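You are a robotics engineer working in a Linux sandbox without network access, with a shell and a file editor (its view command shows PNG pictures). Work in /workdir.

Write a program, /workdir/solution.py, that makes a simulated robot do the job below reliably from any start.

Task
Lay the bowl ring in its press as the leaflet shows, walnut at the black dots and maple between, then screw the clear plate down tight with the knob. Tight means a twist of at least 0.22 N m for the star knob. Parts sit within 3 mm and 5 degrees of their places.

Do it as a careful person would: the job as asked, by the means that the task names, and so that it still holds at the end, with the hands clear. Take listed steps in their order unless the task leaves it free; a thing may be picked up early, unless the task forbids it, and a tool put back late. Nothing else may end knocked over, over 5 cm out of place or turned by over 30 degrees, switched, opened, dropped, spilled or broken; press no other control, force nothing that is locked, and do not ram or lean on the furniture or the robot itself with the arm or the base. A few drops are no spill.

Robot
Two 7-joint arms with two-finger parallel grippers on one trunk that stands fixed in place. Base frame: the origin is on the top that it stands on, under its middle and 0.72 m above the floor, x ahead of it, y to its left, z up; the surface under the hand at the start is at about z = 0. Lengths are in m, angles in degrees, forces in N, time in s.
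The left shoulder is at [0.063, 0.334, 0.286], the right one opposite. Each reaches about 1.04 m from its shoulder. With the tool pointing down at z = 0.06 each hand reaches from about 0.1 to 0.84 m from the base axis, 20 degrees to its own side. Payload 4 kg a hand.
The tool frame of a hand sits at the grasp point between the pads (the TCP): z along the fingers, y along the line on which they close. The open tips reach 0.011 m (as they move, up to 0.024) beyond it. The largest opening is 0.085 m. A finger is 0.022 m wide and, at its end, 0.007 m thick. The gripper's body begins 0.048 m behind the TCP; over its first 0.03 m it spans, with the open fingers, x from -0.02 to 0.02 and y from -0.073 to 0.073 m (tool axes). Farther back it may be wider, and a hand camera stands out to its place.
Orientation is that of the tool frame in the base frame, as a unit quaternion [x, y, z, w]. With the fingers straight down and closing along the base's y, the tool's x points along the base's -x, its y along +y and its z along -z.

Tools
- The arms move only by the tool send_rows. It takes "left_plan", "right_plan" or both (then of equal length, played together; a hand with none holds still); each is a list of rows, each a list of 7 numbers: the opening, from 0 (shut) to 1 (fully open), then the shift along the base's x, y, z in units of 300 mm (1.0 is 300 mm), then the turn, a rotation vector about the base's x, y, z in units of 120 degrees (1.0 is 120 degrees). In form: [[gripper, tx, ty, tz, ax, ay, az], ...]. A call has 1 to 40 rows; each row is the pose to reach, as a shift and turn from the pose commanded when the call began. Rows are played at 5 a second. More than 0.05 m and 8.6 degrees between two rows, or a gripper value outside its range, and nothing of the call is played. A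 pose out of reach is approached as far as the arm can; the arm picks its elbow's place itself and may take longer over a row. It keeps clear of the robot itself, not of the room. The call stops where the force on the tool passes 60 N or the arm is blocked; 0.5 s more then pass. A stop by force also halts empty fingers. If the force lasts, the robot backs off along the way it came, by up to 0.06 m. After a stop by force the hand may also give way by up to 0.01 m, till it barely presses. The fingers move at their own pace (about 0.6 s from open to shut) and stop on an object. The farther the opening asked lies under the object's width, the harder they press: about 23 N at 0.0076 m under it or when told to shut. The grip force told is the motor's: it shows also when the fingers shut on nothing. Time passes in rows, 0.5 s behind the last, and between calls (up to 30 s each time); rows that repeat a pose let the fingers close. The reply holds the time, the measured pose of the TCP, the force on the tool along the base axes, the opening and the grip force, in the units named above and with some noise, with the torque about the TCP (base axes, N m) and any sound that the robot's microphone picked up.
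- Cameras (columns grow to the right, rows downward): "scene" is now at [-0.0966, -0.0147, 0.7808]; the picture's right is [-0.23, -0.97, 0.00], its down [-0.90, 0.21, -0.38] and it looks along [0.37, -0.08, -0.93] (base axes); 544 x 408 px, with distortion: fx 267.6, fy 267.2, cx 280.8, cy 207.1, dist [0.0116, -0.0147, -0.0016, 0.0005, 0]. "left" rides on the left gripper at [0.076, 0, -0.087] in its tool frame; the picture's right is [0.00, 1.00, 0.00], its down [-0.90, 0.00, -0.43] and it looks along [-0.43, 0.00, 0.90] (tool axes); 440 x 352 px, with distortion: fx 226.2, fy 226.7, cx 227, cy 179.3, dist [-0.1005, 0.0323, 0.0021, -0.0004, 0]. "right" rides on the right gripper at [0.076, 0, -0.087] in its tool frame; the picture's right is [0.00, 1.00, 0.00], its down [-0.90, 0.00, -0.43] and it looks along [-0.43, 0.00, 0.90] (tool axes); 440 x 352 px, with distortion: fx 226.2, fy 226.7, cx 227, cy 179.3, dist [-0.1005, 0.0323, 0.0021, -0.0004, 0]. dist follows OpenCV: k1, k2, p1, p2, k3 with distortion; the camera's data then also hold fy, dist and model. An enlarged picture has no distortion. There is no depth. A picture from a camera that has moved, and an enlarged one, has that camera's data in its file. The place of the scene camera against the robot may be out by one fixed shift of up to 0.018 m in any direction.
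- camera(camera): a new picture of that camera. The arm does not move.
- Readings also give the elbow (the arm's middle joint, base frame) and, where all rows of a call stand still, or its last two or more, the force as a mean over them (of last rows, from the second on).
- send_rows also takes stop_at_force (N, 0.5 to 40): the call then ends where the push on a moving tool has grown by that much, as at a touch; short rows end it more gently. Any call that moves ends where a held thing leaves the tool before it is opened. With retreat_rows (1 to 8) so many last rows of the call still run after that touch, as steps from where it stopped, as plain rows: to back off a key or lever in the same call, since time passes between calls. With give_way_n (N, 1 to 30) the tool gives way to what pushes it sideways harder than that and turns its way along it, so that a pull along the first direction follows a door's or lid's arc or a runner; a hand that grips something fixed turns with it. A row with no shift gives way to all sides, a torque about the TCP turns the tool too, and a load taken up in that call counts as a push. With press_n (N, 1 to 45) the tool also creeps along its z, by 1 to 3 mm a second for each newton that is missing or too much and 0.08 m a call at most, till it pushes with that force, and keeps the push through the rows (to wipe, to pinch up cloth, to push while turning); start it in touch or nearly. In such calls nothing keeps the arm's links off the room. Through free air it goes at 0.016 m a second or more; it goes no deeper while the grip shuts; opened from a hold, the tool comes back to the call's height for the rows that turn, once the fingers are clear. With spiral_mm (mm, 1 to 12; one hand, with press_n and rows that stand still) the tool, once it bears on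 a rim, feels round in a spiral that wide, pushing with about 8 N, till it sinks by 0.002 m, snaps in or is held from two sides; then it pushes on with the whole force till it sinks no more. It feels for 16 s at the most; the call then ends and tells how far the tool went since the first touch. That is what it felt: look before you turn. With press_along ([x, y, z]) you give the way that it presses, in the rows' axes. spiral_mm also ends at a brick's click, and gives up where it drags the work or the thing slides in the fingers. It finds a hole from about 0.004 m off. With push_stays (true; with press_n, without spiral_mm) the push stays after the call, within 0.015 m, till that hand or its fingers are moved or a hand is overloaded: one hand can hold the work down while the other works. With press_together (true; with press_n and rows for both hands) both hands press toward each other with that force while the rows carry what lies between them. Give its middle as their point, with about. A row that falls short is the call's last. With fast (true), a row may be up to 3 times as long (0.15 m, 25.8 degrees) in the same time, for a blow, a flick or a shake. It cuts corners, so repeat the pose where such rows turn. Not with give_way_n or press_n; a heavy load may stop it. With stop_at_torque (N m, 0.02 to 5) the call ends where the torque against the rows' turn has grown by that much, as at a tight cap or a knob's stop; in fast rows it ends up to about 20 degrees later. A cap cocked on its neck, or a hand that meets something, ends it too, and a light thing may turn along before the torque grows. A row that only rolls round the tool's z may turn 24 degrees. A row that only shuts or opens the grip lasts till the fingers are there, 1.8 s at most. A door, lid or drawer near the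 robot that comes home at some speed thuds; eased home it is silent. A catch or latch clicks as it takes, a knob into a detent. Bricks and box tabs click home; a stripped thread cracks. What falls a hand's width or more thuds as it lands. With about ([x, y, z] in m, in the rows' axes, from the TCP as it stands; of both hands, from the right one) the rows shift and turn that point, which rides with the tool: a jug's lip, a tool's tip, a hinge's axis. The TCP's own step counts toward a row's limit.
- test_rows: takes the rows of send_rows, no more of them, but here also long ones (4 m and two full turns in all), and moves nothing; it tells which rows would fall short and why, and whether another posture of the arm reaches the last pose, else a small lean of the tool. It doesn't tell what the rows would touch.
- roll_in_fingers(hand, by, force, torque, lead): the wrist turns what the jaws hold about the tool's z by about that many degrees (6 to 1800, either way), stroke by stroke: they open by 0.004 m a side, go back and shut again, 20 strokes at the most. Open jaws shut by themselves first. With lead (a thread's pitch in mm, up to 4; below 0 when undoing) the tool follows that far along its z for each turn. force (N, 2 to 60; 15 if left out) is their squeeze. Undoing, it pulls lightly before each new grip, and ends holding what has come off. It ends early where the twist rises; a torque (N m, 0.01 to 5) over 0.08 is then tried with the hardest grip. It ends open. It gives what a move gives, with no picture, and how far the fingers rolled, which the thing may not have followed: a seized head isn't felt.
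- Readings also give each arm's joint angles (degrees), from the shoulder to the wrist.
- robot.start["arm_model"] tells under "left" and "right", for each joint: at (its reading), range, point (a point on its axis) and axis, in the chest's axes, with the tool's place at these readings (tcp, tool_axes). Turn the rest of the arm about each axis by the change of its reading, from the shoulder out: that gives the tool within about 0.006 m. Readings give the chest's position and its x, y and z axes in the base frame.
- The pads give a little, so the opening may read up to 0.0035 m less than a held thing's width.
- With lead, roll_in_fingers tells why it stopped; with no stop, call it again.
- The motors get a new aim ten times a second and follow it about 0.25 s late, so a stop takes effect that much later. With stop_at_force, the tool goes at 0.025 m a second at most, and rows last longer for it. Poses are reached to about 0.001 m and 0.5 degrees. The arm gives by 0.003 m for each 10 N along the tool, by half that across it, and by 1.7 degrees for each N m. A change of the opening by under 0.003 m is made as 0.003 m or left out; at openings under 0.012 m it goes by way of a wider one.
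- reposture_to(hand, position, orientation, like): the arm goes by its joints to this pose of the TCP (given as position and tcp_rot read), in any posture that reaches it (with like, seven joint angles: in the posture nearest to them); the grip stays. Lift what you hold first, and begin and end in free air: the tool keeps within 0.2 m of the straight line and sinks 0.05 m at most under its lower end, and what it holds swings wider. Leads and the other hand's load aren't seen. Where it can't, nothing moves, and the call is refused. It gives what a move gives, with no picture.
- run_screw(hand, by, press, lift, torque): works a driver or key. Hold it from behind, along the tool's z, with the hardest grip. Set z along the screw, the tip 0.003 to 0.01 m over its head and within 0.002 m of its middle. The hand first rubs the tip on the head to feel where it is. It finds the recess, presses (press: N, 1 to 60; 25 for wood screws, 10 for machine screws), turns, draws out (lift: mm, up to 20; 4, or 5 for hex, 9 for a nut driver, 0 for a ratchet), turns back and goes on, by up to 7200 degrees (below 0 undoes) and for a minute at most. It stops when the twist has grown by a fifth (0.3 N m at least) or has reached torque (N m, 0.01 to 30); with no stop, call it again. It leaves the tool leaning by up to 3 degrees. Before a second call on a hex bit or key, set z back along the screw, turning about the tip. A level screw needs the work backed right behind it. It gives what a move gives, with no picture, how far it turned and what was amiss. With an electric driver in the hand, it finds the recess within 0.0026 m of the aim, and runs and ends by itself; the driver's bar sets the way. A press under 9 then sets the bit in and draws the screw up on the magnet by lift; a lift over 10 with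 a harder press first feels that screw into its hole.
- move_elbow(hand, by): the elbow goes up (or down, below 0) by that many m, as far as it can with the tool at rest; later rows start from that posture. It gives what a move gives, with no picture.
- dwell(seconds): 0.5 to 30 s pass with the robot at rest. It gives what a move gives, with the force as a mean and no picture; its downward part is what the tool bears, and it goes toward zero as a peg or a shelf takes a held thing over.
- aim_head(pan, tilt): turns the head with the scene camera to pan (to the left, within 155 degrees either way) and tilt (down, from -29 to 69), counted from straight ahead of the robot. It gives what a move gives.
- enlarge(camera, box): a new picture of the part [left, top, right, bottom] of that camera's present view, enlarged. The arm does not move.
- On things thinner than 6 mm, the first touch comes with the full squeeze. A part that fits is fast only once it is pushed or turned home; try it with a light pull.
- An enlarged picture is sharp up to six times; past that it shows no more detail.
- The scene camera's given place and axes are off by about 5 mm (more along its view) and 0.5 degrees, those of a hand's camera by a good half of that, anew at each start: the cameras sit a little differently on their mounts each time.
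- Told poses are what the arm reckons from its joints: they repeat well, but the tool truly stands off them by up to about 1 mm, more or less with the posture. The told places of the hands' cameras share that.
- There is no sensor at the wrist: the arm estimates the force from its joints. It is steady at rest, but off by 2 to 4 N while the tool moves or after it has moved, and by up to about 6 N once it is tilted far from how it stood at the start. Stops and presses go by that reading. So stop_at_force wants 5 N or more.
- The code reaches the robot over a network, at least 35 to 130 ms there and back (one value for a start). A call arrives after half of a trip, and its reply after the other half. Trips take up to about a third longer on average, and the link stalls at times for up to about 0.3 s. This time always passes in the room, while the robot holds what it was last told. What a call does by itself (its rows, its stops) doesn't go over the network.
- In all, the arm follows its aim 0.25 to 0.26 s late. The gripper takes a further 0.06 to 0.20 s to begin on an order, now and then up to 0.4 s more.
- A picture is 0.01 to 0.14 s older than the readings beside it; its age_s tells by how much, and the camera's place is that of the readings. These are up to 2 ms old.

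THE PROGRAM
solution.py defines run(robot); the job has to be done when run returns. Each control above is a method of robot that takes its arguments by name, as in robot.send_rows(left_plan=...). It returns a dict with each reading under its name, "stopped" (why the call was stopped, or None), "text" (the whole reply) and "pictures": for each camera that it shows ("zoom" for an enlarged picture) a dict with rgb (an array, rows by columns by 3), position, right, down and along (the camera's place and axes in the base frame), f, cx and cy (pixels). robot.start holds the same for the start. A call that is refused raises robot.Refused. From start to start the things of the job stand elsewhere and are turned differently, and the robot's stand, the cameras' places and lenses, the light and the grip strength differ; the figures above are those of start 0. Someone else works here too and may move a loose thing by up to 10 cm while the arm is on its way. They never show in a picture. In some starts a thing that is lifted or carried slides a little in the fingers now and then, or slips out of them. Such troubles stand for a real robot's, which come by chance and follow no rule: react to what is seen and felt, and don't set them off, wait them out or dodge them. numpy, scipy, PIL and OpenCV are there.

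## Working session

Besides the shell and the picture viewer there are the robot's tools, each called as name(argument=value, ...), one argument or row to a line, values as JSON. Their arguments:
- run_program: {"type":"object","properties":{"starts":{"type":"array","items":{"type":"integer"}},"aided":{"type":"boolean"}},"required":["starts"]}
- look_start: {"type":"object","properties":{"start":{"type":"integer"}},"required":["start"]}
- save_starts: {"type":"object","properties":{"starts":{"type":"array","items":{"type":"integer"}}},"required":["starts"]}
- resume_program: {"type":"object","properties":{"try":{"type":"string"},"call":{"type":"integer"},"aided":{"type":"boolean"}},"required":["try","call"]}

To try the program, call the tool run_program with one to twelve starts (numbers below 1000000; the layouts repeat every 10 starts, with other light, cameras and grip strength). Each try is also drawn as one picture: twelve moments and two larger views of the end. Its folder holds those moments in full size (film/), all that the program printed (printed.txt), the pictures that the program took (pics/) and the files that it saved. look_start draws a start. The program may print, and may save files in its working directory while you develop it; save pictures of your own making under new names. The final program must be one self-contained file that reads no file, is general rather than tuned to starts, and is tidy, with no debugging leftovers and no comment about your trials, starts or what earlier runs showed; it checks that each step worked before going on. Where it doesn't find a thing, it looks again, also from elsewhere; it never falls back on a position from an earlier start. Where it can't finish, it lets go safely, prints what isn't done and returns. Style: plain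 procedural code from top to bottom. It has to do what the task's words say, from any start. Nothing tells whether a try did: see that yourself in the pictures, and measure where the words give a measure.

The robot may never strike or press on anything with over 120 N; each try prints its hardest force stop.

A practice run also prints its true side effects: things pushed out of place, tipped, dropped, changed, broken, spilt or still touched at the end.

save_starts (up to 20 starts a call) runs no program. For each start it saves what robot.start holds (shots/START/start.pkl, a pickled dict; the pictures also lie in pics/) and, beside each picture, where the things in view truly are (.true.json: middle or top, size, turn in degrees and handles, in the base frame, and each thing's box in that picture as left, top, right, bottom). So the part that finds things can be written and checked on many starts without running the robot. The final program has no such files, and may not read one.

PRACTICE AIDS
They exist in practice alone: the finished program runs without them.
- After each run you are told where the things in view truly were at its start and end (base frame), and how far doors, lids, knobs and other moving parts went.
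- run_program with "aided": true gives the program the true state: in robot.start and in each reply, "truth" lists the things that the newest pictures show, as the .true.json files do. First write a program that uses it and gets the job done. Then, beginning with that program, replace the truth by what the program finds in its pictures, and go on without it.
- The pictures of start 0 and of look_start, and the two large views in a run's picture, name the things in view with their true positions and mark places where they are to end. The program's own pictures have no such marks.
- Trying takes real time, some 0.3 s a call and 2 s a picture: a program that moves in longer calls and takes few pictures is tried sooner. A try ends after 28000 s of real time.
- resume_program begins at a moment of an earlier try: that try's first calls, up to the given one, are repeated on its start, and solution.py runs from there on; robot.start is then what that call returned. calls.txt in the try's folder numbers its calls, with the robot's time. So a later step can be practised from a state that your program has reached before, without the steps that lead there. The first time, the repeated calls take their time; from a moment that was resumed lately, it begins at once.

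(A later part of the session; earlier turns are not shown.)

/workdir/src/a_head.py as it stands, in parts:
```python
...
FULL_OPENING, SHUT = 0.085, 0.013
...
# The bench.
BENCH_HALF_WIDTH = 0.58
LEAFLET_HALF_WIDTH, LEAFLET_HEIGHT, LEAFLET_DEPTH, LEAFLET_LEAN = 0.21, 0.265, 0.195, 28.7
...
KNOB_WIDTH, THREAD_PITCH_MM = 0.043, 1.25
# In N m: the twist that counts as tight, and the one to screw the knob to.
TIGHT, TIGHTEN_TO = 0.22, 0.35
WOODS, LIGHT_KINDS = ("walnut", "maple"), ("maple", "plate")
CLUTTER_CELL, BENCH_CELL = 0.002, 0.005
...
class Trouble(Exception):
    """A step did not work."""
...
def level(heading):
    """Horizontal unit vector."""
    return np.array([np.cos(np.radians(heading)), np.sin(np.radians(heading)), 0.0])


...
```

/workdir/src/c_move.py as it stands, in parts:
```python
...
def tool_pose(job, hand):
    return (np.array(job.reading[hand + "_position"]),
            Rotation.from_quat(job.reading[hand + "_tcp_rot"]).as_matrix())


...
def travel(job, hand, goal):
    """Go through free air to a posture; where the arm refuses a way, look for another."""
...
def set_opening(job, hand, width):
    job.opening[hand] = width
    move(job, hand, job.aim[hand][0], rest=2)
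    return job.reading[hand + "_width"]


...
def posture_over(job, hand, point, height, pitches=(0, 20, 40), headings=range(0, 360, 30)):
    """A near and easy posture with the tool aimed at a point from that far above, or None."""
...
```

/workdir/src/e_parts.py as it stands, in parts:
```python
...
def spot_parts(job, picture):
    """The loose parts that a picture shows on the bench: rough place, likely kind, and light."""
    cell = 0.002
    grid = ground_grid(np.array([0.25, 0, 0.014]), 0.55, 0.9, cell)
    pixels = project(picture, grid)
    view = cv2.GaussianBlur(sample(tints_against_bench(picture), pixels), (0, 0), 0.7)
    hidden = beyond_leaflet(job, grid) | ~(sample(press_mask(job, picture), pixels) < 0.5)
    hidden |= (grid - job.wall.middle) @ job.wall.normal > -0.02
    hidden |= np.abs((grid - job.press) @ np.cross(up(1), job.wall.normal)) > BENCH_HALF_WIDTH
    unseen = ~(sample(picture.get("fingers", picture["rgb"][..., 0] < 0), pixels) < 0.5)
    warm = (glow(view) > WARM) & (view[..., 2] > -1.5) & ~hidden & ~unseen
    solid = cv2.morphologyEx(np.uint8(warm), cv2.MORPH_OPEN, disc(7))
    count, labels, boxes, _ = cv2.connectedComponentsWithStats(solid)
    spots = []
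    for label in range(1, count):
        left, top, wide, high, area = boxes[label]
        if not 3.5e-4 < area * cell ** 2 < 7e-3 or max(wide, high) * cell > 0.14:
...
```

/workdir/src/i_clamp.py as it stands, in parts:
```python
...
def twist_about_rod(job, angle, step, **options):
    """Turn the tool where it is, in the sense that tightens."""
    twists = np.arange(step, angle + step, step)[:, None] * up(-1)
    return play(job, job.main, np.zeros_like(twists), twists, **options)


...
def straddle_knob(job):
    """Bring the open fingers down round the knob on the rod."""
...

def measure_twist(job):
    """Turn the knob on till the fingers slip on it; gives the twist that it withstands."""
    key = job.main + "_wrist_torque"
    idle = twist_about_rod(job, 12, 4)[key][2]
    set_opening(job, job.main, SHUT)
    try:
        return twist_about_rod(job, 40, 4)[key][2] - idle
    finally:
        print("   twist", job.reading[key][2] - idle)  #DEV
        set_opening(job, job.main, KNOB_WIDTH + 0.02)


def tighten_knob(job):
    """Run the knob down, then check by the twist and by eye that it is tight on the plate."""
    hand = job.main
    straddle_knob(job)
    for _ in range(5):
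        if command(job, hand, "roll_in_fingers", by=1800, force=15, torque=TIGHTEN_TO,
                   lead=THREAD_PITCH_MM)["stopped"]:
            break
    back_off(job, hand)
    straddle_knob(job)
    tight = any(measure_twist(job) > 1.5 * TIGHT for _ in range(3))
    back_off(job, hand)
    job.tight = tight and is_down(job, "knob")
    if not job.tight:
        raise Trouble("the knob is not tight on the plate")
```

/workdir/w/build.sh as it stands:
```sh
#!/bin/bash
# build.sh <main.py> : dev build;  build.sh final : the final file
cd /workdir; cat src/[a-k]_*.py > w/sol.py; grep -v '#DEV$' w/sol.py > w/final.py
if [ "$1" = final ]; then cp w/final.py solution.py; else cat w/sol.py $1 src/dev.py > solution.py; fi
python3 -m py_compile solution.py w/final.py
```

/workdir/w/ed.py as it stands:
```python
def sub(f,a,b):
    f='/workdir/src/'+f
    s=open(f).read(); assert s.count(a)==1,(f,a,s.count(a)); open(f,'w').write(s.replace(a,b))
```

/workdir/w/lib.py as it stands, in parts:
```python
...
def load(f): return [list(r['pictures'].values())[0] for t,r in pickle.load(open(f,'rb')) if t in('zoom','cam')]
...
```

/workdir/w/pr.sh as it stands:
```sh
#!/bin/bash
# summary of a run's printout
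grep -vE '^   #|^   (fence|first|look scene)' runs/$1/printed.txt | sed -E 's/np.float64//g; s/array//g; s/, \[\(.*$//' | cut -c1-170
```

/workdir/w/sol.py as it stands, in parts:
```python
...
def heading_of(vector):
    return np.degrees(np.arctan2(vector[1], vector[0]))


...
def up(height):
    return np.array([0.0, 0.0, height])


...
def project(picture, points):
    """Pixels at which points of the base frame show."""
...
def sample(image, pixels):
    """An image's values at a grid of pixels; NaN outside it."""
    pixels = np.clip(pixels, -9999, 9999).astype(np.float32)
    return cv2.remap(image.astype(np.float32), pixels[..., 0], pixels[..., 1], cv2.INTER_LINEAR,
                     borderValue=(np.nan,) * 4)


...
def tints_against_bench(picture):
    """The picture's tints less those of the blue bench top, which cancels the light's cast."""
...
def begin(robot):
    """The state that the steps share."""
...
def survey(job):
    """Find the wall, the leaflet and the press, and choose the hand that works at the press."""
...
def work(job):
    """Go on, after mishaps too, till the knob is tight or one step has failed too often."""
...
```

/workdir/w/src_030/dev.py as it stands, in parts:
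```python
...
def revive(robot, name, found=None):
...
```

View /workdir/w/a.png

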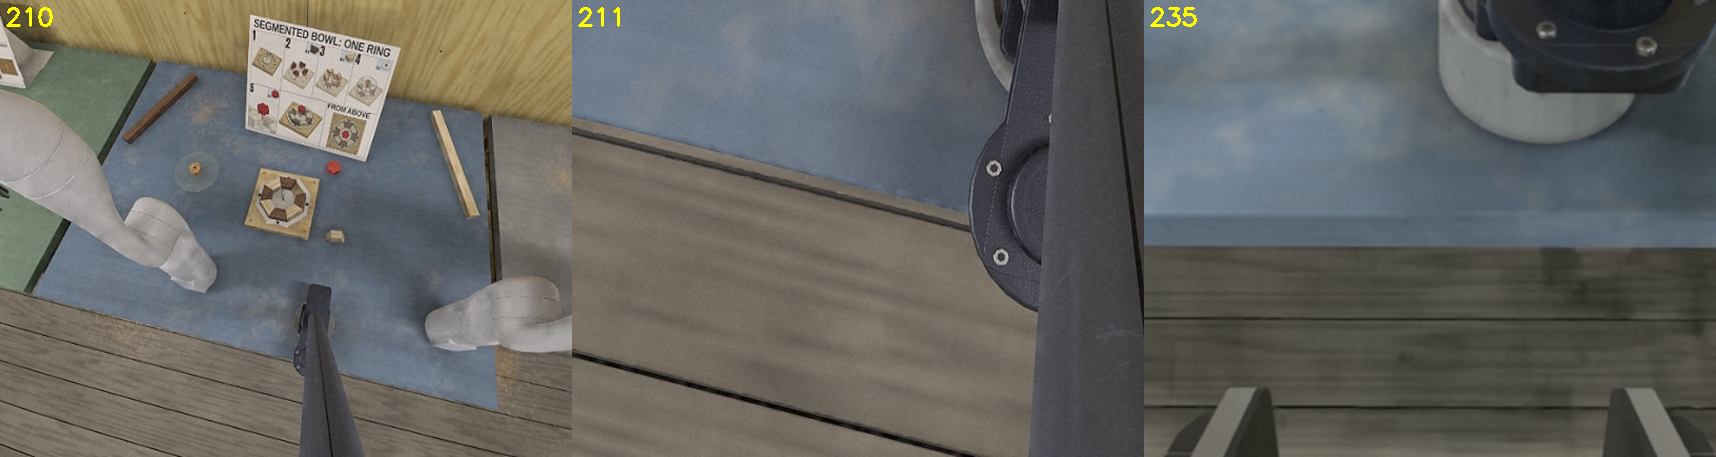

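```bash
cd /workdir; cat > w/t27.py <<'E'
import sys,pickle; sys.path.insert(0,'w')
from sol import *
for s in range(20):
    st=pickle.load(open(f'shots/{s}/start.pkl','rb'))
    job=begin(SimpleNamespace(start=st)); survey(job)
    pic=job.lens['scene']
    side=np.cross(up(1),job.wall.normal)
    d=np.arange(0.3,1.2,0.004); a=np.arange(-0.9,0.9,0.004)
    foot=job.press+((job.wall.middle-job.press)@job.wall.normal)*job.wall.normal
    grid=foot-d[:,None,None]*job.wall.normal+a[None,:,None]*side
    v=sample(tints_against_bench(pic),project(pic,grid))
    blue=(v[...,0]<0.12)&(v[...,2]>-0.5)
    cnt=blue[:,np.abs(a)<0.55].sum(1)
    rows=np.where(cnt>30)[0]
    cols=np.where(blue.sum(0)>15)[0]
    print(s,job.press.round(2),'wall',(foot[0]).round(3),round(heading_of(job.wall.normal),1),'depth',d[rows[-1]].round(3),'side',a[cols[0]].round(2),a[cols[-1]].round(2))
E
python3 w/t27.py
```

```text
0 [ 0.2  -0.15  0.  ] wall 0.675 1.0 depth 0.868 side -0.61 0.61
1 [0.32 0.15 0.  ] wall 0.796 0.0 depth 0.88 side -0.62 0.62
2 [ 0.26 -0.2   0.  ] wall 0.736 -1.0 depth 0.884 side -0.62 0.62
3 [0.16 0.2  0.  ] wall 0.636 0.0 depth 0.884 side -0.62 0.63
4 [0.21 0.14 0.  ] wall 0.684 0.0 depth 0.872 side -0.61 0.62
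5 [0.32 0.16 0.  ] wall 0.792 0.0 depth 0.876 side -0.62 0.62
6 [0.26 0.2  0.  ] wall 0.736 1.0 depth 0.88 side -0.61 0.61
7 [0.31 0.15 0.  ] wall 0.787 -1.0 depth 0.884 side -0.62 0.62
8 [ 0.26 -0.18  0.  ] wall 0.736 0.0 depth 0.88 side -0.62 0.62
9 [0.21 0.15 0.  ] wall 0.684 0.0 depth 0.876 side -0.61 0.61
10 [ 0.22 -0.15  0.  ] wall 0.692 0.0 depth 0.872 side -0.61 0.61
11 [0.32 0.15 0.  ] wall 0.796 0.0 depth 0.876 side -0.61 0.62
12 [ 0.27 -0.2   0.  ] wall 0.755 1.0 depth 0.9 side -0.63 0.62
13 [0.16 0.2  0.  ] wall 0.632 0.0 depth 0.876 side -0.62 0.61
14 [0.21 0.15 0.  ] wall 0.684 0.0 depth 0.876 side -0.62 0.62
15 [0.32 0.16 0.  ] wall 0.792 0.0 depth 0.876 side -0.61 0.62
16 [0.26 0.21 0.  ] wall 0.724 0.0 depth 0.864 side -0.61 0.62
17 [0.32 0.15 0.  ] wall 0.792 0.0 depth 0.884 side -0.62 0.63
18 [ 0.24 -0.2   0.  ] wall 0.712 0.0 depth 0.864 side -0.61 0.61
19 [0.2  0.14 0.  ] wall 0.678 -1.0 depth 0.876 side -0.62 0.61
```

```bash
cd /workdir; cat > /tmp/e3.py <<'E'
import sys,re; sys.path.insert(0,'w')
from ed import sub
sub('a_head.py','BENCH_HALF_WIDTH = 0.58','BENCH_HALF_WIDTH, BENCH_DEPTH = 0.58, 0.86')
sub('e_parts.py','''    hidden |= (grid - job.wall.middle) @ job.wall.normal > -0.02
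''','''    to_wall = (job.wall.middle - grid) @ job.wall.normal
    hidden |= (to_wall < 0.02) | (to_wall > BENCH_DEPTH)
''')
sub('a_head.py','''# In N m: the twist that counts as tight, and the one to screw the knob to.
TIGHT, TIGHTEN_TO = 0.22, 0.35
''','''# In N m: the 0.22 that count as tight, and a margin for the error of the arm's estimate.
TIGHTEN_TO = 0.22 + 0.18
''')
s=open('src/i_clamp.py').read()
a=s.index('def measure_twist'); b=s.index('def tighten_knob')
s=s[:a]+'''def withstands_twist(job):
    """Turn the knob on, a little at a time; gives whether it comes to resist hard enough."""
    key = job.main + "_wrist_torque"
    idle = twist_about_rod(job, 12, 4)[key][2]
    set_opening(job, job.main, SHUT)
    try:
        for _ in range(12):
            twist = twist_about_rod(job, 4, 2)[key][2] - idle
            print("   twist", round(twist, 2))  #DEV
            if twist > TIGHTEN_TO:
                return True
        return False
    finally:
        set_opening(job, job.main, KNOB_WIDTH + 0.02)


'''+s[b:]
s=s.replace('tight = any(measure_twist(job) > 1.5 * TIGHT for _ in range(3))','tight = any(withstands_twist(job) for _ in range(3))')
open('src/i_clamp.py','w').write(s)
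E
python3 /tmp/e3.py; cat > src/x10.py <<'E'


def run(robot):
    job = revive(robot, '031_start9')
    job.laid = set(range(8)); job.plate_on = True; job.knob_on = True
    hand = job.main
    def show(tag):
        r = robot._r.camera(camera=hand)
        t = [t for t in r.get('truth') or [] if 'knob' in t['name'] or 'plate' in t['name']]
        print('>>', tag, [(x['yaw'], x['foot_top_z']) for x in t])
    show('a'); straddle_knob(job)
    for k in range(3):
        print(withstands_twist(job)); show('b')
E
w/build.sh src/x10.py; sed -n 300,308p runs/031_start9/calls.txt | cut -c1-150
```

```text
300 625.8 s send_rows
301 690.9 s roll_in_fingers
302 753.4 s roll_in_fingers
303 775.1 s roll_in_fingers
304 776.2 s send_rows
305 777.4 s send_rows
306 786.8 s reposture_to
307 786.9 s enlarge
308 789.0 s send_rows
```

resume_program(
  try="031_start9",
  call=305,
  aided=true,
)

```text
start 9: the program ran to its end; ended at 810 s after 21 calls; force stops 0; side effects: none; picture: runs/032_start9/film.png
truly, at the start (base frame, m): walnut segment middle [0.185, 0.305, 0.011], turned 141.0 degrees; maple segment middle [0.061, -0.091, 0.011], turned -153.0 degrees; walnut segment middle [0.345, 0.088, 0.011], turned -57.0 degrees; maple segment middle [0.241, 0.403, 0.011], turned 61.0 degrees; walnut segment middle [0.027, 0.207, 0.011], turned -44.0 degrees; maple segment middle [0.348, 0.013, 0.011], turned -45.0 degrees; walnut segment middle [0.178, -0.252, 0.011], turned -127.0 degrees; maple segment middle [0.355, 0.243, 0.011], turned -69.0 degrees; press plate middle [0.361, 0.472, 0.014], turned -94.0 degrees; star knob middle [0.245, -0.023, 0.012], turned -19.0 degrees; bowl ring leaflet middle [0.505, 0.055, 0.133], turned -93.0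 degrees; long walnut strip middle [0.47, 0.65, 0.011], turned -22.0 degrees
truly, at the end (base frame, m): walnut segment middle [0.16, 0.15, 0.029], turned 90.0 degrees; maple segment middle [0.246, 0.115, 0.029], turned -135.0 degrees; walnut segment middle [0.26, 0.15, 0.029], turned -90.0 degrees; maple segment middle [0.174, 0.115, 0.029], turned 135.0 degrees; walnut segment middle [0.21, 0.2, 0.029], turned 0.0 degrees; maple segment middle [0.175, 0.186, 0.029], turned 45.0 degrees; walnut segment middle [0.21, 0.1, 0.029], turned 180.0 degrees; maple segment middle [0.245, 0.186, 0.029], turned -45.0 degrees; press plate middle [0.21, 0.149, 0.054], turned 122.0 degrees; star knob middle [0.21, 0.15, 0.08], turned -109.0 degrees; bowl ring leaflet middle [0.505, 0.055, 0.133], turned -93.0 degrees
>> a [(122.0, [0.04, 0.068]), (-100.0, [0.068, 0.091])]
   #1 send_ 780.2s r [0.2098, 0.1498, 0.125] [-1.5, 0.6, -0.7] 0.0626 0.1 [67, 37, -7, 90, 5, 52, -37]
   #2 repos 789.7s r [0.2102, 0.1489, 0.1248] [-3.1, 1.0, -1.4] 0.0626 0.1 [71, 36, -1, 90, 0, 52, 137]
   #3 enlarge 
   gap knob [ 0.0003 -0.0005 -0.0018] 20.7 0.69
   #4 send_ 792.0s r [0.2095, 0.1492, 0.0986] [-1.9, -0.5, -0.5] 0.0626 0.1 [71, 38, -1, 91, 1, 49, 136]
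   #5 send_ 793.2s r [0.2094, 0.1494, 0.0985] [-1.0, 0.3, -0.5] 0.0626 0.1 [73, 38, 1, 92, -1, 49, 126]
   #6 send_ 794.9s r [0.2091, 0.1501, 0.0991] [-1.2, 2.9, 0.0] 0.0428 42.4 [73, 38, 1, 91, -1, 49, 126]
   #7 send_ 795.9s r [0.209, 0.15, 0.099] [-1.4, 2.7, 1.5] 0.0428 42.2 [73, 38, 1, 92, -1, 49, 124]
   twist 0.35
   #8 send_ 796.9s r [0.2087, 0.1499, 0.099] [-1.6, 2.2, 0.2] 0.0428 42.6 [74, 38, 2, 92, -2, 48, 120]
   twist 0.77
   #9 send_ 798.6s r [0.21, 0.1493, 0.0986] [-1.7, -1.2, -0.6] 0.0634 0.0 [74, 38, 2, 91, -2, 49, 119]
True
>> b [(122.0, [0.04, 0.068]), (-105.0, [0.068, 0.091])]
   #10 send_ 799.9s r [0.2097, 0.1497, 0.0987] [-2.0, 0.3, 1.0] 0.0634 0.1 [77, 39, 7, 91, -5, 49, 110]
   #11 send_ 801.6s r [0.2096, 0.15, 0.0988] [-2.1, -0.6, 0.4] 0.0418 43.5 [77, 38, 7, 91, -5, 49, 110]
   #12 send_ 802.6s r [0.2095, 0.15, 0.0986] [0.4, 5.0, 0.1] 0.0421 42.8 [77, 38, 7, 92, -6, 49, 108]
   twist 0.64
   #13 send_ 804.2s r [0.2095, 0.1494, 0.0986] [-1.6, 0.4, -1.1] 0.0634 0.2 [77, 38, 8, 92, -6, 49, 107]
True
>> b [(122.0, [0.04, 0.068]), (-107.0, [0.068, 0.091])]
   #14 send_ 805.6s r [0.2096, 0.1495, 0.0986] [0.5, 0.8, 0.1] 0.0637 0.0 [79, 38, 10, 92, -8, 49, 97]
   #15 send_ 807.2s r [0.2097, 0.15, 0.0986] [1.4, 1.7, 0.2] 0.0428 42.8 [79, 38, 10, 92, -8, 49, 97]
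   #16 send_ 808.2s r [0.2092, 0.1502, 0.0986] [-0.5, 4.9, 0.2] 0.0428 43.1 [79, 38, 11, 92, -9, 49, 94]
   twist 0.75
   #17 send_ 809.6s r [0.2096, 0.1494, 0.0987] [-0.5, 0.7, 0.8] 0.0634 0.0 [80, 39, 12, 92, -9, 49, 93]
True
>> b [(122.0, [0.04, 0.068]), (-109.0, [0.068, 0.091])]
real 42
```

```bash
cd /workdir; cat >> src/dev.py <<'E'

def truth(job, *names):
    out = {}
    for cam in ('scene', job.main):
        for t in job.robot._r.camera(camera=cam).get('truth') or []:
            if any(n in t['name'] for n in names):
                out[(t['name'], tuple(t['centre']))] = (t['name'], t['centre'], 'yaw', t['yaw'], 'tilt', t['tilt'], t['foot_top_z'])
    print('>> truth', *out.values())

def drop(job, point, rng):
    """carry the held part over a point, and lose it there"""
    hand = job.held.hand
    z = job.aim[hand][0][2]
    if point is not None:
        q = posture_over(job, hand, point * [1, 1, 0], z, [0], [rng.uniform(0, 360) + k for k in range(0, 360, 60)])
        travel(job, hand, q)
    tw = np.r_[rng.normal(0, 4, 2), 0]; sh = np.r_[rng.normal(0, 0.012, 2), 0]
    w = (job.reading[hand + '_width'] + 0.006) / 0.085; w0 = job.opening[hand] / 0.085
    rows = [[w, *(sh * k / 0.3), *(tw * k / 120)] for k in (0.5, 1, 1.5, 2)] + [[w0, *(sh * 2 / 0.3), *(tw * 2 / 120)]] * 4
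    r = job.robot.send_rows(**{hand + '_plan': rows}); job.reading.update(r); job.aim[hand] = tool_pose(job, hand)
    truth(job, job.held.part.kind)
    raise Trouble('INJECTED drop')

class Done(Exception): pass
E
cat > src/x11.py <<'E'


def run(robot):
    job = revive(robot, '031_start9')
    job.laid = set(range(8)); job.plate_on = True
    rng = np.random.default_rng(1)
    plan = [None, 0.03, 0.06, 0.09]
    real_fetch = fetch
    def faulty(job, kind, slot=None):
        real_fetch(job, kind, slot)
        if not plan: raise Done
        r = plan.pop(0); print('>> DROP', r)
        drop(job, None if r is None else job.press + r * level(rng.uniform(0, 360)), rng)
    globals()['fetch'] = faulty
    real_aside = set_aside
    def aside(job):
        k = job.held.part.kind; real_aside(job); truth(job, k)
    globals()['set_aside'] = aside
    try: work(job)
    except Done: print('DONE')
E
w/build.sh src/x11.py; grep -n -A1 "gap plate" runs/031_start9/printed.txt; grep -n -B2 "gap plate" runs/031_start9/printed.txt
```

```text
360:   gap plate [-0.0004  0.     -0.0001] -7.7 0.62
361-grasp knob right 0 [ 0.45 -0.89 -0.  ] 0.043 True 0.0 0.2
358-   #280 send_ 571.3s r [0.2093, 0.1497, 0.1252] [-0.6, -0.3, 0.6] 0.0482 0.2 [72, 36, 0, 90, 0, 53, 16]
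359-   #281 enlarge 
360:   gap plate [-0.0004  0.     -0.0001] -7.7 0.62
```

resume_program(
  try="031_start9",
  call=281,
  aided=true,
)

```text
start 9: the program crashed; ended at 1318 s after 349 calls; force stops 0; side effects: none; picture: runs/033_start9/film.png
truly, at the start (base frame, m): walnut segment middle [0.185, 0.305, 0.011], turned 141.0 degrees; maple segment middle [0.061, -0.091, 0.011], turned -153.0 degrees; walnut segment middle [0.345, 0.088, 0.011], turned -57.0 degrees; maple segment middle [0.241, 0.403, 0.011], turned 61.0 degrees; walnut segment middle [0.027, 0.207, 0.011], turned -44.0 degrees; maple segment middle [0.348, 0.013, 0.011], turned -45.0 degrees; walnut segment middle [0.178, -0.252, 0.011], turned -127.0 degrees; maple segment middle [0.355, 0.243, 0.011], turned -69.0 degrees; press plate middle [0.361, 0.472, 0.014], turned -94.0 degrees; star knob middle [0.245, -0.023, 0.012], turned -19.0 degrees; bowl ring leaflet middle [0.505, 0.055, 0.133], turned -93.0 degrees; long walnut strip middle [0.47, 0.65, 0.011], turned -22.0 degrees
truly, at the end (base frame, m): walnut segment middle [0.16, 0.15, 0.029], turned 90.0 degrees; maple segment middle [0.246, 0.115, 0.029], turned -135.0 degrees; walnut segment middle [0.261, 0.15, 0.029], turned -90.0 degrees; maple segment middle [0.174, 0.115, 0.029], turned 135.0 degrees; walnut segment middle [0.21, 0.2, 0.029], turned 0.0 degrees; maple segment middle [0.175, 0.186, 0.029], turned 45.0 degrees; walnut segment middle [0.21, 0.1, 0.029], turned 180.0 degrees; maple segment middle [0.245, 0.186, 0.029], turned -45.0 degrees; press plate middle [0.21, 0.15, 0.054], turned 122.0 degrees; star knob middle [0.356, -0.04, 0.012], turned 50.0 degrees; bowl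 ring leaflet middle [0.505, 0.055, 0.133], turned -93.0 degrees; long maple strip middle [0.46, -0.35, 0.011], turned 18.0 degrees
 42.7 [38, 34, -1, 119, 1, 25, 123]
   #308 send_ 1299.3s r [0.3492, -0.0901, 0.1254] [-1.4, 0.7, 0.2] 0.0418 42.5 [38, 23, -1, 115, 0, 41, 124]
   #309 camera 
   set aside at [ 0.35 -0.04  0.02] [ 0.54  0.54 -0.64]
   #310 repos 1303.7s r [0.2708, -0.1962, 0.1524] [-1.2, 1.4, 0.6] 0.0418 42.8 [42, 6, 10, 134, -1, 39, 79]
   #311 repos 1310.0s r [0.3356, -0.0408, 0.1303] [-4.3, -1.3, -0.5] 0.0418 42.6 [81, 32, 0, 138, -84, -48, 11]
   #312 send_ 1311.5s r [0.3358, -0.0412, 0.0521] [-3.4, -1.3, 1.1] 0.0418 42.6 [80, 48, 0, 139, -70, -52, -9]
   #313 send_ 1313.3s r [0.3362, -0.0411, 0.0331] [-3.4, -0.7, 1.3] 0.0418 43.0 [80, 52, -1, 138, -68, -54, -13] stopped in row 2 (right hand): the force on the tool changed by as much as was asked; the commanded pose now lies on the row's line, as far along as the tool got
   #314 send_ 1315.0s r [0.3353, -0.0414, 0.0331] [-3.0, -0.5, 0.2] 0.0662 0.1 [80, 52, -1, 138, -68, -54, -13]
   #315 send_ 1317.2s r [0.2259, -0.0506, 0.1248] [-1.5, -3.1, -0.3] 0.0662 0.0 [97, 34, -9, 139, -104, -56, 6]
>> truth ('star knob', [0.356, -0.04, 0.012], 'yaw', 50.0, 'tilt', 180, [0.0, 0.023])
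Mishap: the right arm has no clear way.
real 834
Traceback (most recent call last):
  File "solution.py", line 1727, in run
    _run(p)
    ~~~~^^^
  File "solution.py", line 1699, in run
    try: work(job)
         ~~~~^^^^^
  File "solution.py", line 1639, in work
    next_step(job)
    ~~~~~~~~~^^^^^
  File "solution.py", line 1610, in next_step
    start_knob(job)
    ~~~~~~~~~~^^^^^
  File "solution.py", line 1534, in start_knob
    fetch(job, "knob")
    ~~~~~^^^^^^^^^^^^^
  File "solution.py", line 1690, in faulty
    real_fetch(job, kind, slot)
    ~~~~~~~~~~^^^^^^^^^^^^^^^^^
  File "solution.py", line 1398, in fetch
    grasp = plan_grasp(job, find_part(job, kind), slot)
                            ~~~~~~~~~^^^^^^^^^^^
  File "solution.py", line 1112, in find_part
    camera = next(search, None)
  File "solution.py", line 1085, in viewpoints
    park(job, hand)
    ~~~~^^^^^^^^^^^
  File "solution.py", line 345, in park
    travel(job, hand, PARKED)
    ~~~~~~^^^^^^^^^^^^^^^^^^^
  File "solution.py", line 311, in travel
    raise Trouble(f"the {hand} arm has no clear way")
<run_path>.Trouble: the right arm has no clear way
```

```bash
cd /workdir; w/pr.sh 033_start9
```

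```text
grasp knob right 0 [-0.21  0.98  0.  ] 0.043 True 0.0 0.5
   look right knob [ 0.246 -0.024] ('knob', ([ 0.244 , -0.0245,  0.0165]), (-49.5), ([0., 0., 1.]), (0.78)
>> DROP None
>> truth ('star knob', [0.23, -0.086, 0.012], 'yaw', -15.0, 'tilt', 180, [0.0, 0.023])
Mishap: INJECTED drop.
stray knob [0.308 0.193 0.054] [ 0.78 -0.62  0.  ] -16.0
grasp knob right 0 [ 0.01 -1.   -0.  ] 0.043 True 0.0 0.5
   look right knob [ 0.231 -0.087] ('knob', ([ 0.2303, -0.0865,  0.0065]), (-224.4), ([-0.,  0., -1.]), (0.56), [])
Mishap: the knob lies differently now.
grasp knob right 0 [-0.7  -0.71 -0.  ] 0.043 False 2.4 8.6
   look right knob [ 0.232 -0.088] ('knob', ([ 0.2302, -0.0871,  0.0065]), (-225.0), ([-0.,  0., -1.]), (0.67)
   set aside at [ 0.33  -0.06   0.019] [ 0.   -0.77 -0.64]
>> truth ('star knob', [0.329, -0.067, 0.012], 'yaw', -90.0, 'tilt', 180, [0.0, 0.023])
grasp knob right 0 [0.86 0.51 0.  ] 0.043 True 0.0 0.5
   look right knob [ 0.327 -0.067] ('knob', ([ 0.3278, -0.0678,  0.0065]), (-239.9), ([-0.,  0., -1.]), (0.67)
Mishap: the knob lies differently now.
grasp knob right 0 [-0.  1.  0.] 0.043 False 2.4 8.6
   look right knob [ 0.326 -0.068] ('knob', ([ 0.3284, -0.068 ,  0.0065]), (-239.7), ([-0.,  0., -1.]), (0.69)
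   set aside at [0.27  0.    0.019] [ 0.66  0.38 -0.64]
   REFUSED reposture_to it found no way there; nothing moved
   REFUSED reposture_to it found no way there; nothing moved
   REFUSED reposture_to it found no way there; nothing moved
   REFUSED reposture_to it found no way there; nothing moved
   REFUSED reposture_to it found no way there; nothing moved
Mishap: the right arm has no clear way.
   set aside at [ 0.31  -0.08   0.019] [ 0.66  0.38 -0.64]
>> truth
grasp knob right 0 [-0.99 -0.15  0.  ] 0.043 True 0.0 0.5
   look right knob [ 0.312 -0.093] ('knob', ([ 0.3123, -0.0909,  0.0065]), (-217.7), ([-0.,  0., -1.]), (0.68), [])
Mishap: the knob lies differently now.
grasp knob right 0 [-0.8  -0.61 -0.  ] 0.043 False 2.4 8.6
   look right knob [ 0.314 -0.092] ('knob', ([ 0.3127, -0.091 ,  0.0065]), (-217.4), ([-0.,  0., -1.]), (0.67)
   set aside at [ 0.27 -0.08  0.02] [ 0.2  -0.74 -0.64]
>> truth ('star knob', [0.272, -0.081, 0.012], 'yaw', -7.0, 'tilt', 180, [0.0, 0.023])
grasp knob right 0 [ 0.92 -0.39 -0.  ] 0.043 True 0.0 0.5
   look right knob [ 0.273 -0.08 ] ('knob', ([ 0.2715, -0.0814,  0.0065]), (-217.0), ([-0.,  0., -1.]), (0.52), [])
Mishap: the knob lies differently now.
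grasp knob right 0 [ 0.39 -0.92 -0.  ] 0.043 False 2.4 8.6
   look right knob [ 0.276 -0.079] ('knob', ([ 0.272 , -0.0818,  0.0065]), (-218.0), ([-0.,  0., -1.]), (0.5), [])
   set aside at [ 0.33  -0.04   0.019] [-0.66 -0.38 -0.64]
>> truth ('star knob', [0.327, -0.048, 0.012], 'yaw', -156.0, 'tilt', 180, [0.0, 0.023])
grasp knob right 0 [-0.99 -0.13  0.  ] 0.043 True 0.0 0.5
   look right knob [ 0.327 -0.051] ('knob', ([ 0.3267, -0.0489,  0.0065]), (-246.3), ([-0.,  0., -1.]), (0.66)
Mishap: the knob lies differently now.
grasp knob right 0 [-0.93  0.36 -0.  ] 0.043 False 2.4 8.5
   look right knob [ 0.326 -0.051] ('knob', ([ 0.3264, -0.0489,  0.0065]), (-245.8), ([-0.,  0., -1.]), (0.68)
   set aside at [ 0.31 -0.08  0.02] [ 0.54 -0.54 -0.64]
>> truth ('star knob', [0.311, -0.082, 0.012], 'yaw', -115.0, 'tilt', 180, [0.0, 0.023])
grasp knob right 0 [ 0.91 -0.41 -0.  ] 0.043 True 0.0 0.5
   look right knob [ 0.312 -0.081] ('knob', ([ 0.3112, -0.0821,  0.0065]), (-265.4), ([-0.,  0., -1.]), (0.58), [])
Mishap: the knob lies differently now.
grasp knob right 0 [1.   0.08 0.  ] 0.043 False 2.4 8.7
   look right knob [ 0.31  -0.081] ('knob', ([ 0.3103, -0.0823,  0.0065]), (-265.6), ([-0.,  0., -1.]), (0.68), [])
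   set aside at [ 0.31  -0.08   0.019] [-0.    0.77 -0.64]
>> truth ('star knob', [0.312, -0.09, 0.012], 'yaw', 47.0, 'tilt', 180, [0.0, 0.023])
grasp knob right 0 [ 0.89 -0.46 -0.  ] 0.043 True 0.0 0.4
   look right knob [ 0.312 -0.089] ('knob', ([ 0.3112, -0.0904,  0.0065]), (-223.1), ([-0.,  0., -1.]), (0.56), [])
Mishap: the knob lies differently now.
grasp knob right 0 [ 0.53 -0.85 -0.  ] 0.043 False 2.4 8.6
   look right knob [ 0.314 -0.09 ] ('knob', ([ 0.3117, -0.0909,  0.0065]), (-222.9), ([-0.,  0., -1.]), (0.5), [])
   set aside at [ 0.33 -0.04  0.02] [-0.74 -0.2  -0.64]
>> truth ('star knob', [0.33, -0.043, 0.012], 'yaw', -73.0, 'tilt', 180, [0.0, 0.023])
grasp knob right 0 [-0.97  0.26  0.  ] 0.043 True 0.0 0.5
   look right knob [ 0.329 -0.046] ('knob', ([ 0.33  , -0.0438,  0.0065]), (-224.8), ([-0.,  0., -1.]), (0.68)
Mishap: the knob lies differently now.
grasp knob right 0 [-0.97 -0.26 -0.  ] 0.043 False 2.4 8.8
   look right knob [ 0.33  -0.046] ('knob', ([ 0.3302, -0.044 ,  0.0065]), (-222.9), ([-0.,  0., -1.]), (0.67)
   set aside at [ 0.35  -0.04   0.021] [ 0.38 -0.66 -0.64]
>> truth ('star knob', [0.361, -0.042, 0.012], 'yaw', 27.0, 'tilt', 180, [0.0, 0.023])
grasp knob right 0 [0.31 0.95 0.  ] 0.043 True 0.0 0.6
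   look right knob [ 0.358 -0.042] ('knob', ([ 0.3603, -0.0425,  0.0065]), (-242.9), ([-0.,  0., -1.]), (0.68)
Mishap: the knob lies differently now.
grasp knob right 0 [-0.21  0.98  0.  ] 0.043 False 2.4 9.3
   look right knob [ 0.358 -0.043] ('knob', ([ 0.3603, -0.0422,  0.0065]), (-244.1), ([-0.,  0., -1.]), (0.69)
   set aside at [ 0.35 -0.06  0.02] [ 0.74  0.2  -0.64]
>> truth ('star knob', [0.352, -0.063, 0.012], 'yaw', 146.0, 'tilt', 180, [0.0, 0.023])
grasp knob right 0 [ 0.63 -0.78 -0.  ] 0.043 True 0.0 0.5
   look right knob [ 0.353 -0.061] ('knob', ([ 0.3524, -0.0627,  0.0065]), (-244.5), ([-0.,  0., -1.]), (0.5), [])
Mishap: the knob lies differently now.
grasp knob right 0 [0.08 1.   0.  ] 0.043 False 2.4 8.9
   look right knob [ 0.35  -0.063] ('knob', ([ 0.3516, -0.0633,  0.0065]), (-245.8), ([-0.,  0., -1.]), (0.69)
   set aside at [0.35  0.    0.019] [ 0.66  0.38 -0.64]
   REFUSED reposture_to it found no way there; nothing moved
   REFUSED reposture_to it found no way there; nothing moved
   REFUSED reposture_to it found no way there; nothing moved
   REFUSED reposture_to it found no way there; nothing moved
   REFUSED reposture_to it found no way there; nothing moved
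Mishap: the right arm has no clear way.
   set aside at [ 0.35  -0.08   0.019] [ 0.66  0.38 -0.64]
>> truth ('star knob', [0.35, -0.09, 0.012], 'yaw', -151.0, 'tilt', 180, [0.0, 0.023])
grasp knob right 0 [0.89 0.45 0.  ] 0.043 True 0.0 0.5
   look right knob [ 0.348 -0.088] ('knob', ([ 0.3487, -0.0895,  0.0065]), (-241.7), ([-0.,  0., -1.]), (0.68)
Mishap: the knob lies differently now.
grasp knob right 0 [0.29 0.96 0.  ] 0.043 False 2.4 8.6
   look right knob [ 0.347 -0.09 ] ('knob', ([ 0.349 , -0.0901,  0.0065]), (-240.3), ([-0.,  0., -1.]), (0.67)
   set aside at [ 0.35 -0.04  0.02] [ 0.54  0.54 -0.64]
>> truth ('star knob', [0.356, -0.04, 0.012], 'yaw', 50.0, 'tilt', 180, [0.0, 0.023])
Mishap: the right arm has no clear way.
real 834
Traceback (most recent call last):
  File "solution.py", line 1727, in run
    _run(p)
    ~~~~^^^
  File "solution.py", line 1699, in run
    try: work(job)
         ~~~~^^^^^
  File "solution.py", line 1639, in work
    next_step(job)
    ~~~~~~~~~^^^^^
  File "solution.py", line 1610, in next_step
    start_knob(job)
    ~~~~~~~~~~^^^^^
  File "solution.py", line 1534, in start_knob
    fetch(job, "knob")
    ~~~~~^^^^^^^^^^^^^
  File "solution.py", line 1690, in faulty
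    real_fetch(job, kind, slot)
    ~~~~~~~~~~^^^^^^^^^^^^^^^^^
  File "solution.py", line 1398, in fetch
    grasp = plan_grasp(job, find_part(job, kind), slot)
                            ~~~~~~~~~^^^^^^^^^^^
  File "solution.py", line 1112, in find_part
    camera = next(search, None)
  File "solution.py", line 1085, in viewpoints
    park(job, hand)
    ~~~~^^^^^^^^^^^
  File "solution.py", line 345, in park
    travel(job, hand, PARKED)
    ~~~~~~^^^^^^^^^^^^^^^^^^^
  File "solution.py", line 311, in travel
    raise Trouble(f"the {hand} arm has no clear way")
<run_path>.Trouble: the right arm has no clear way
```

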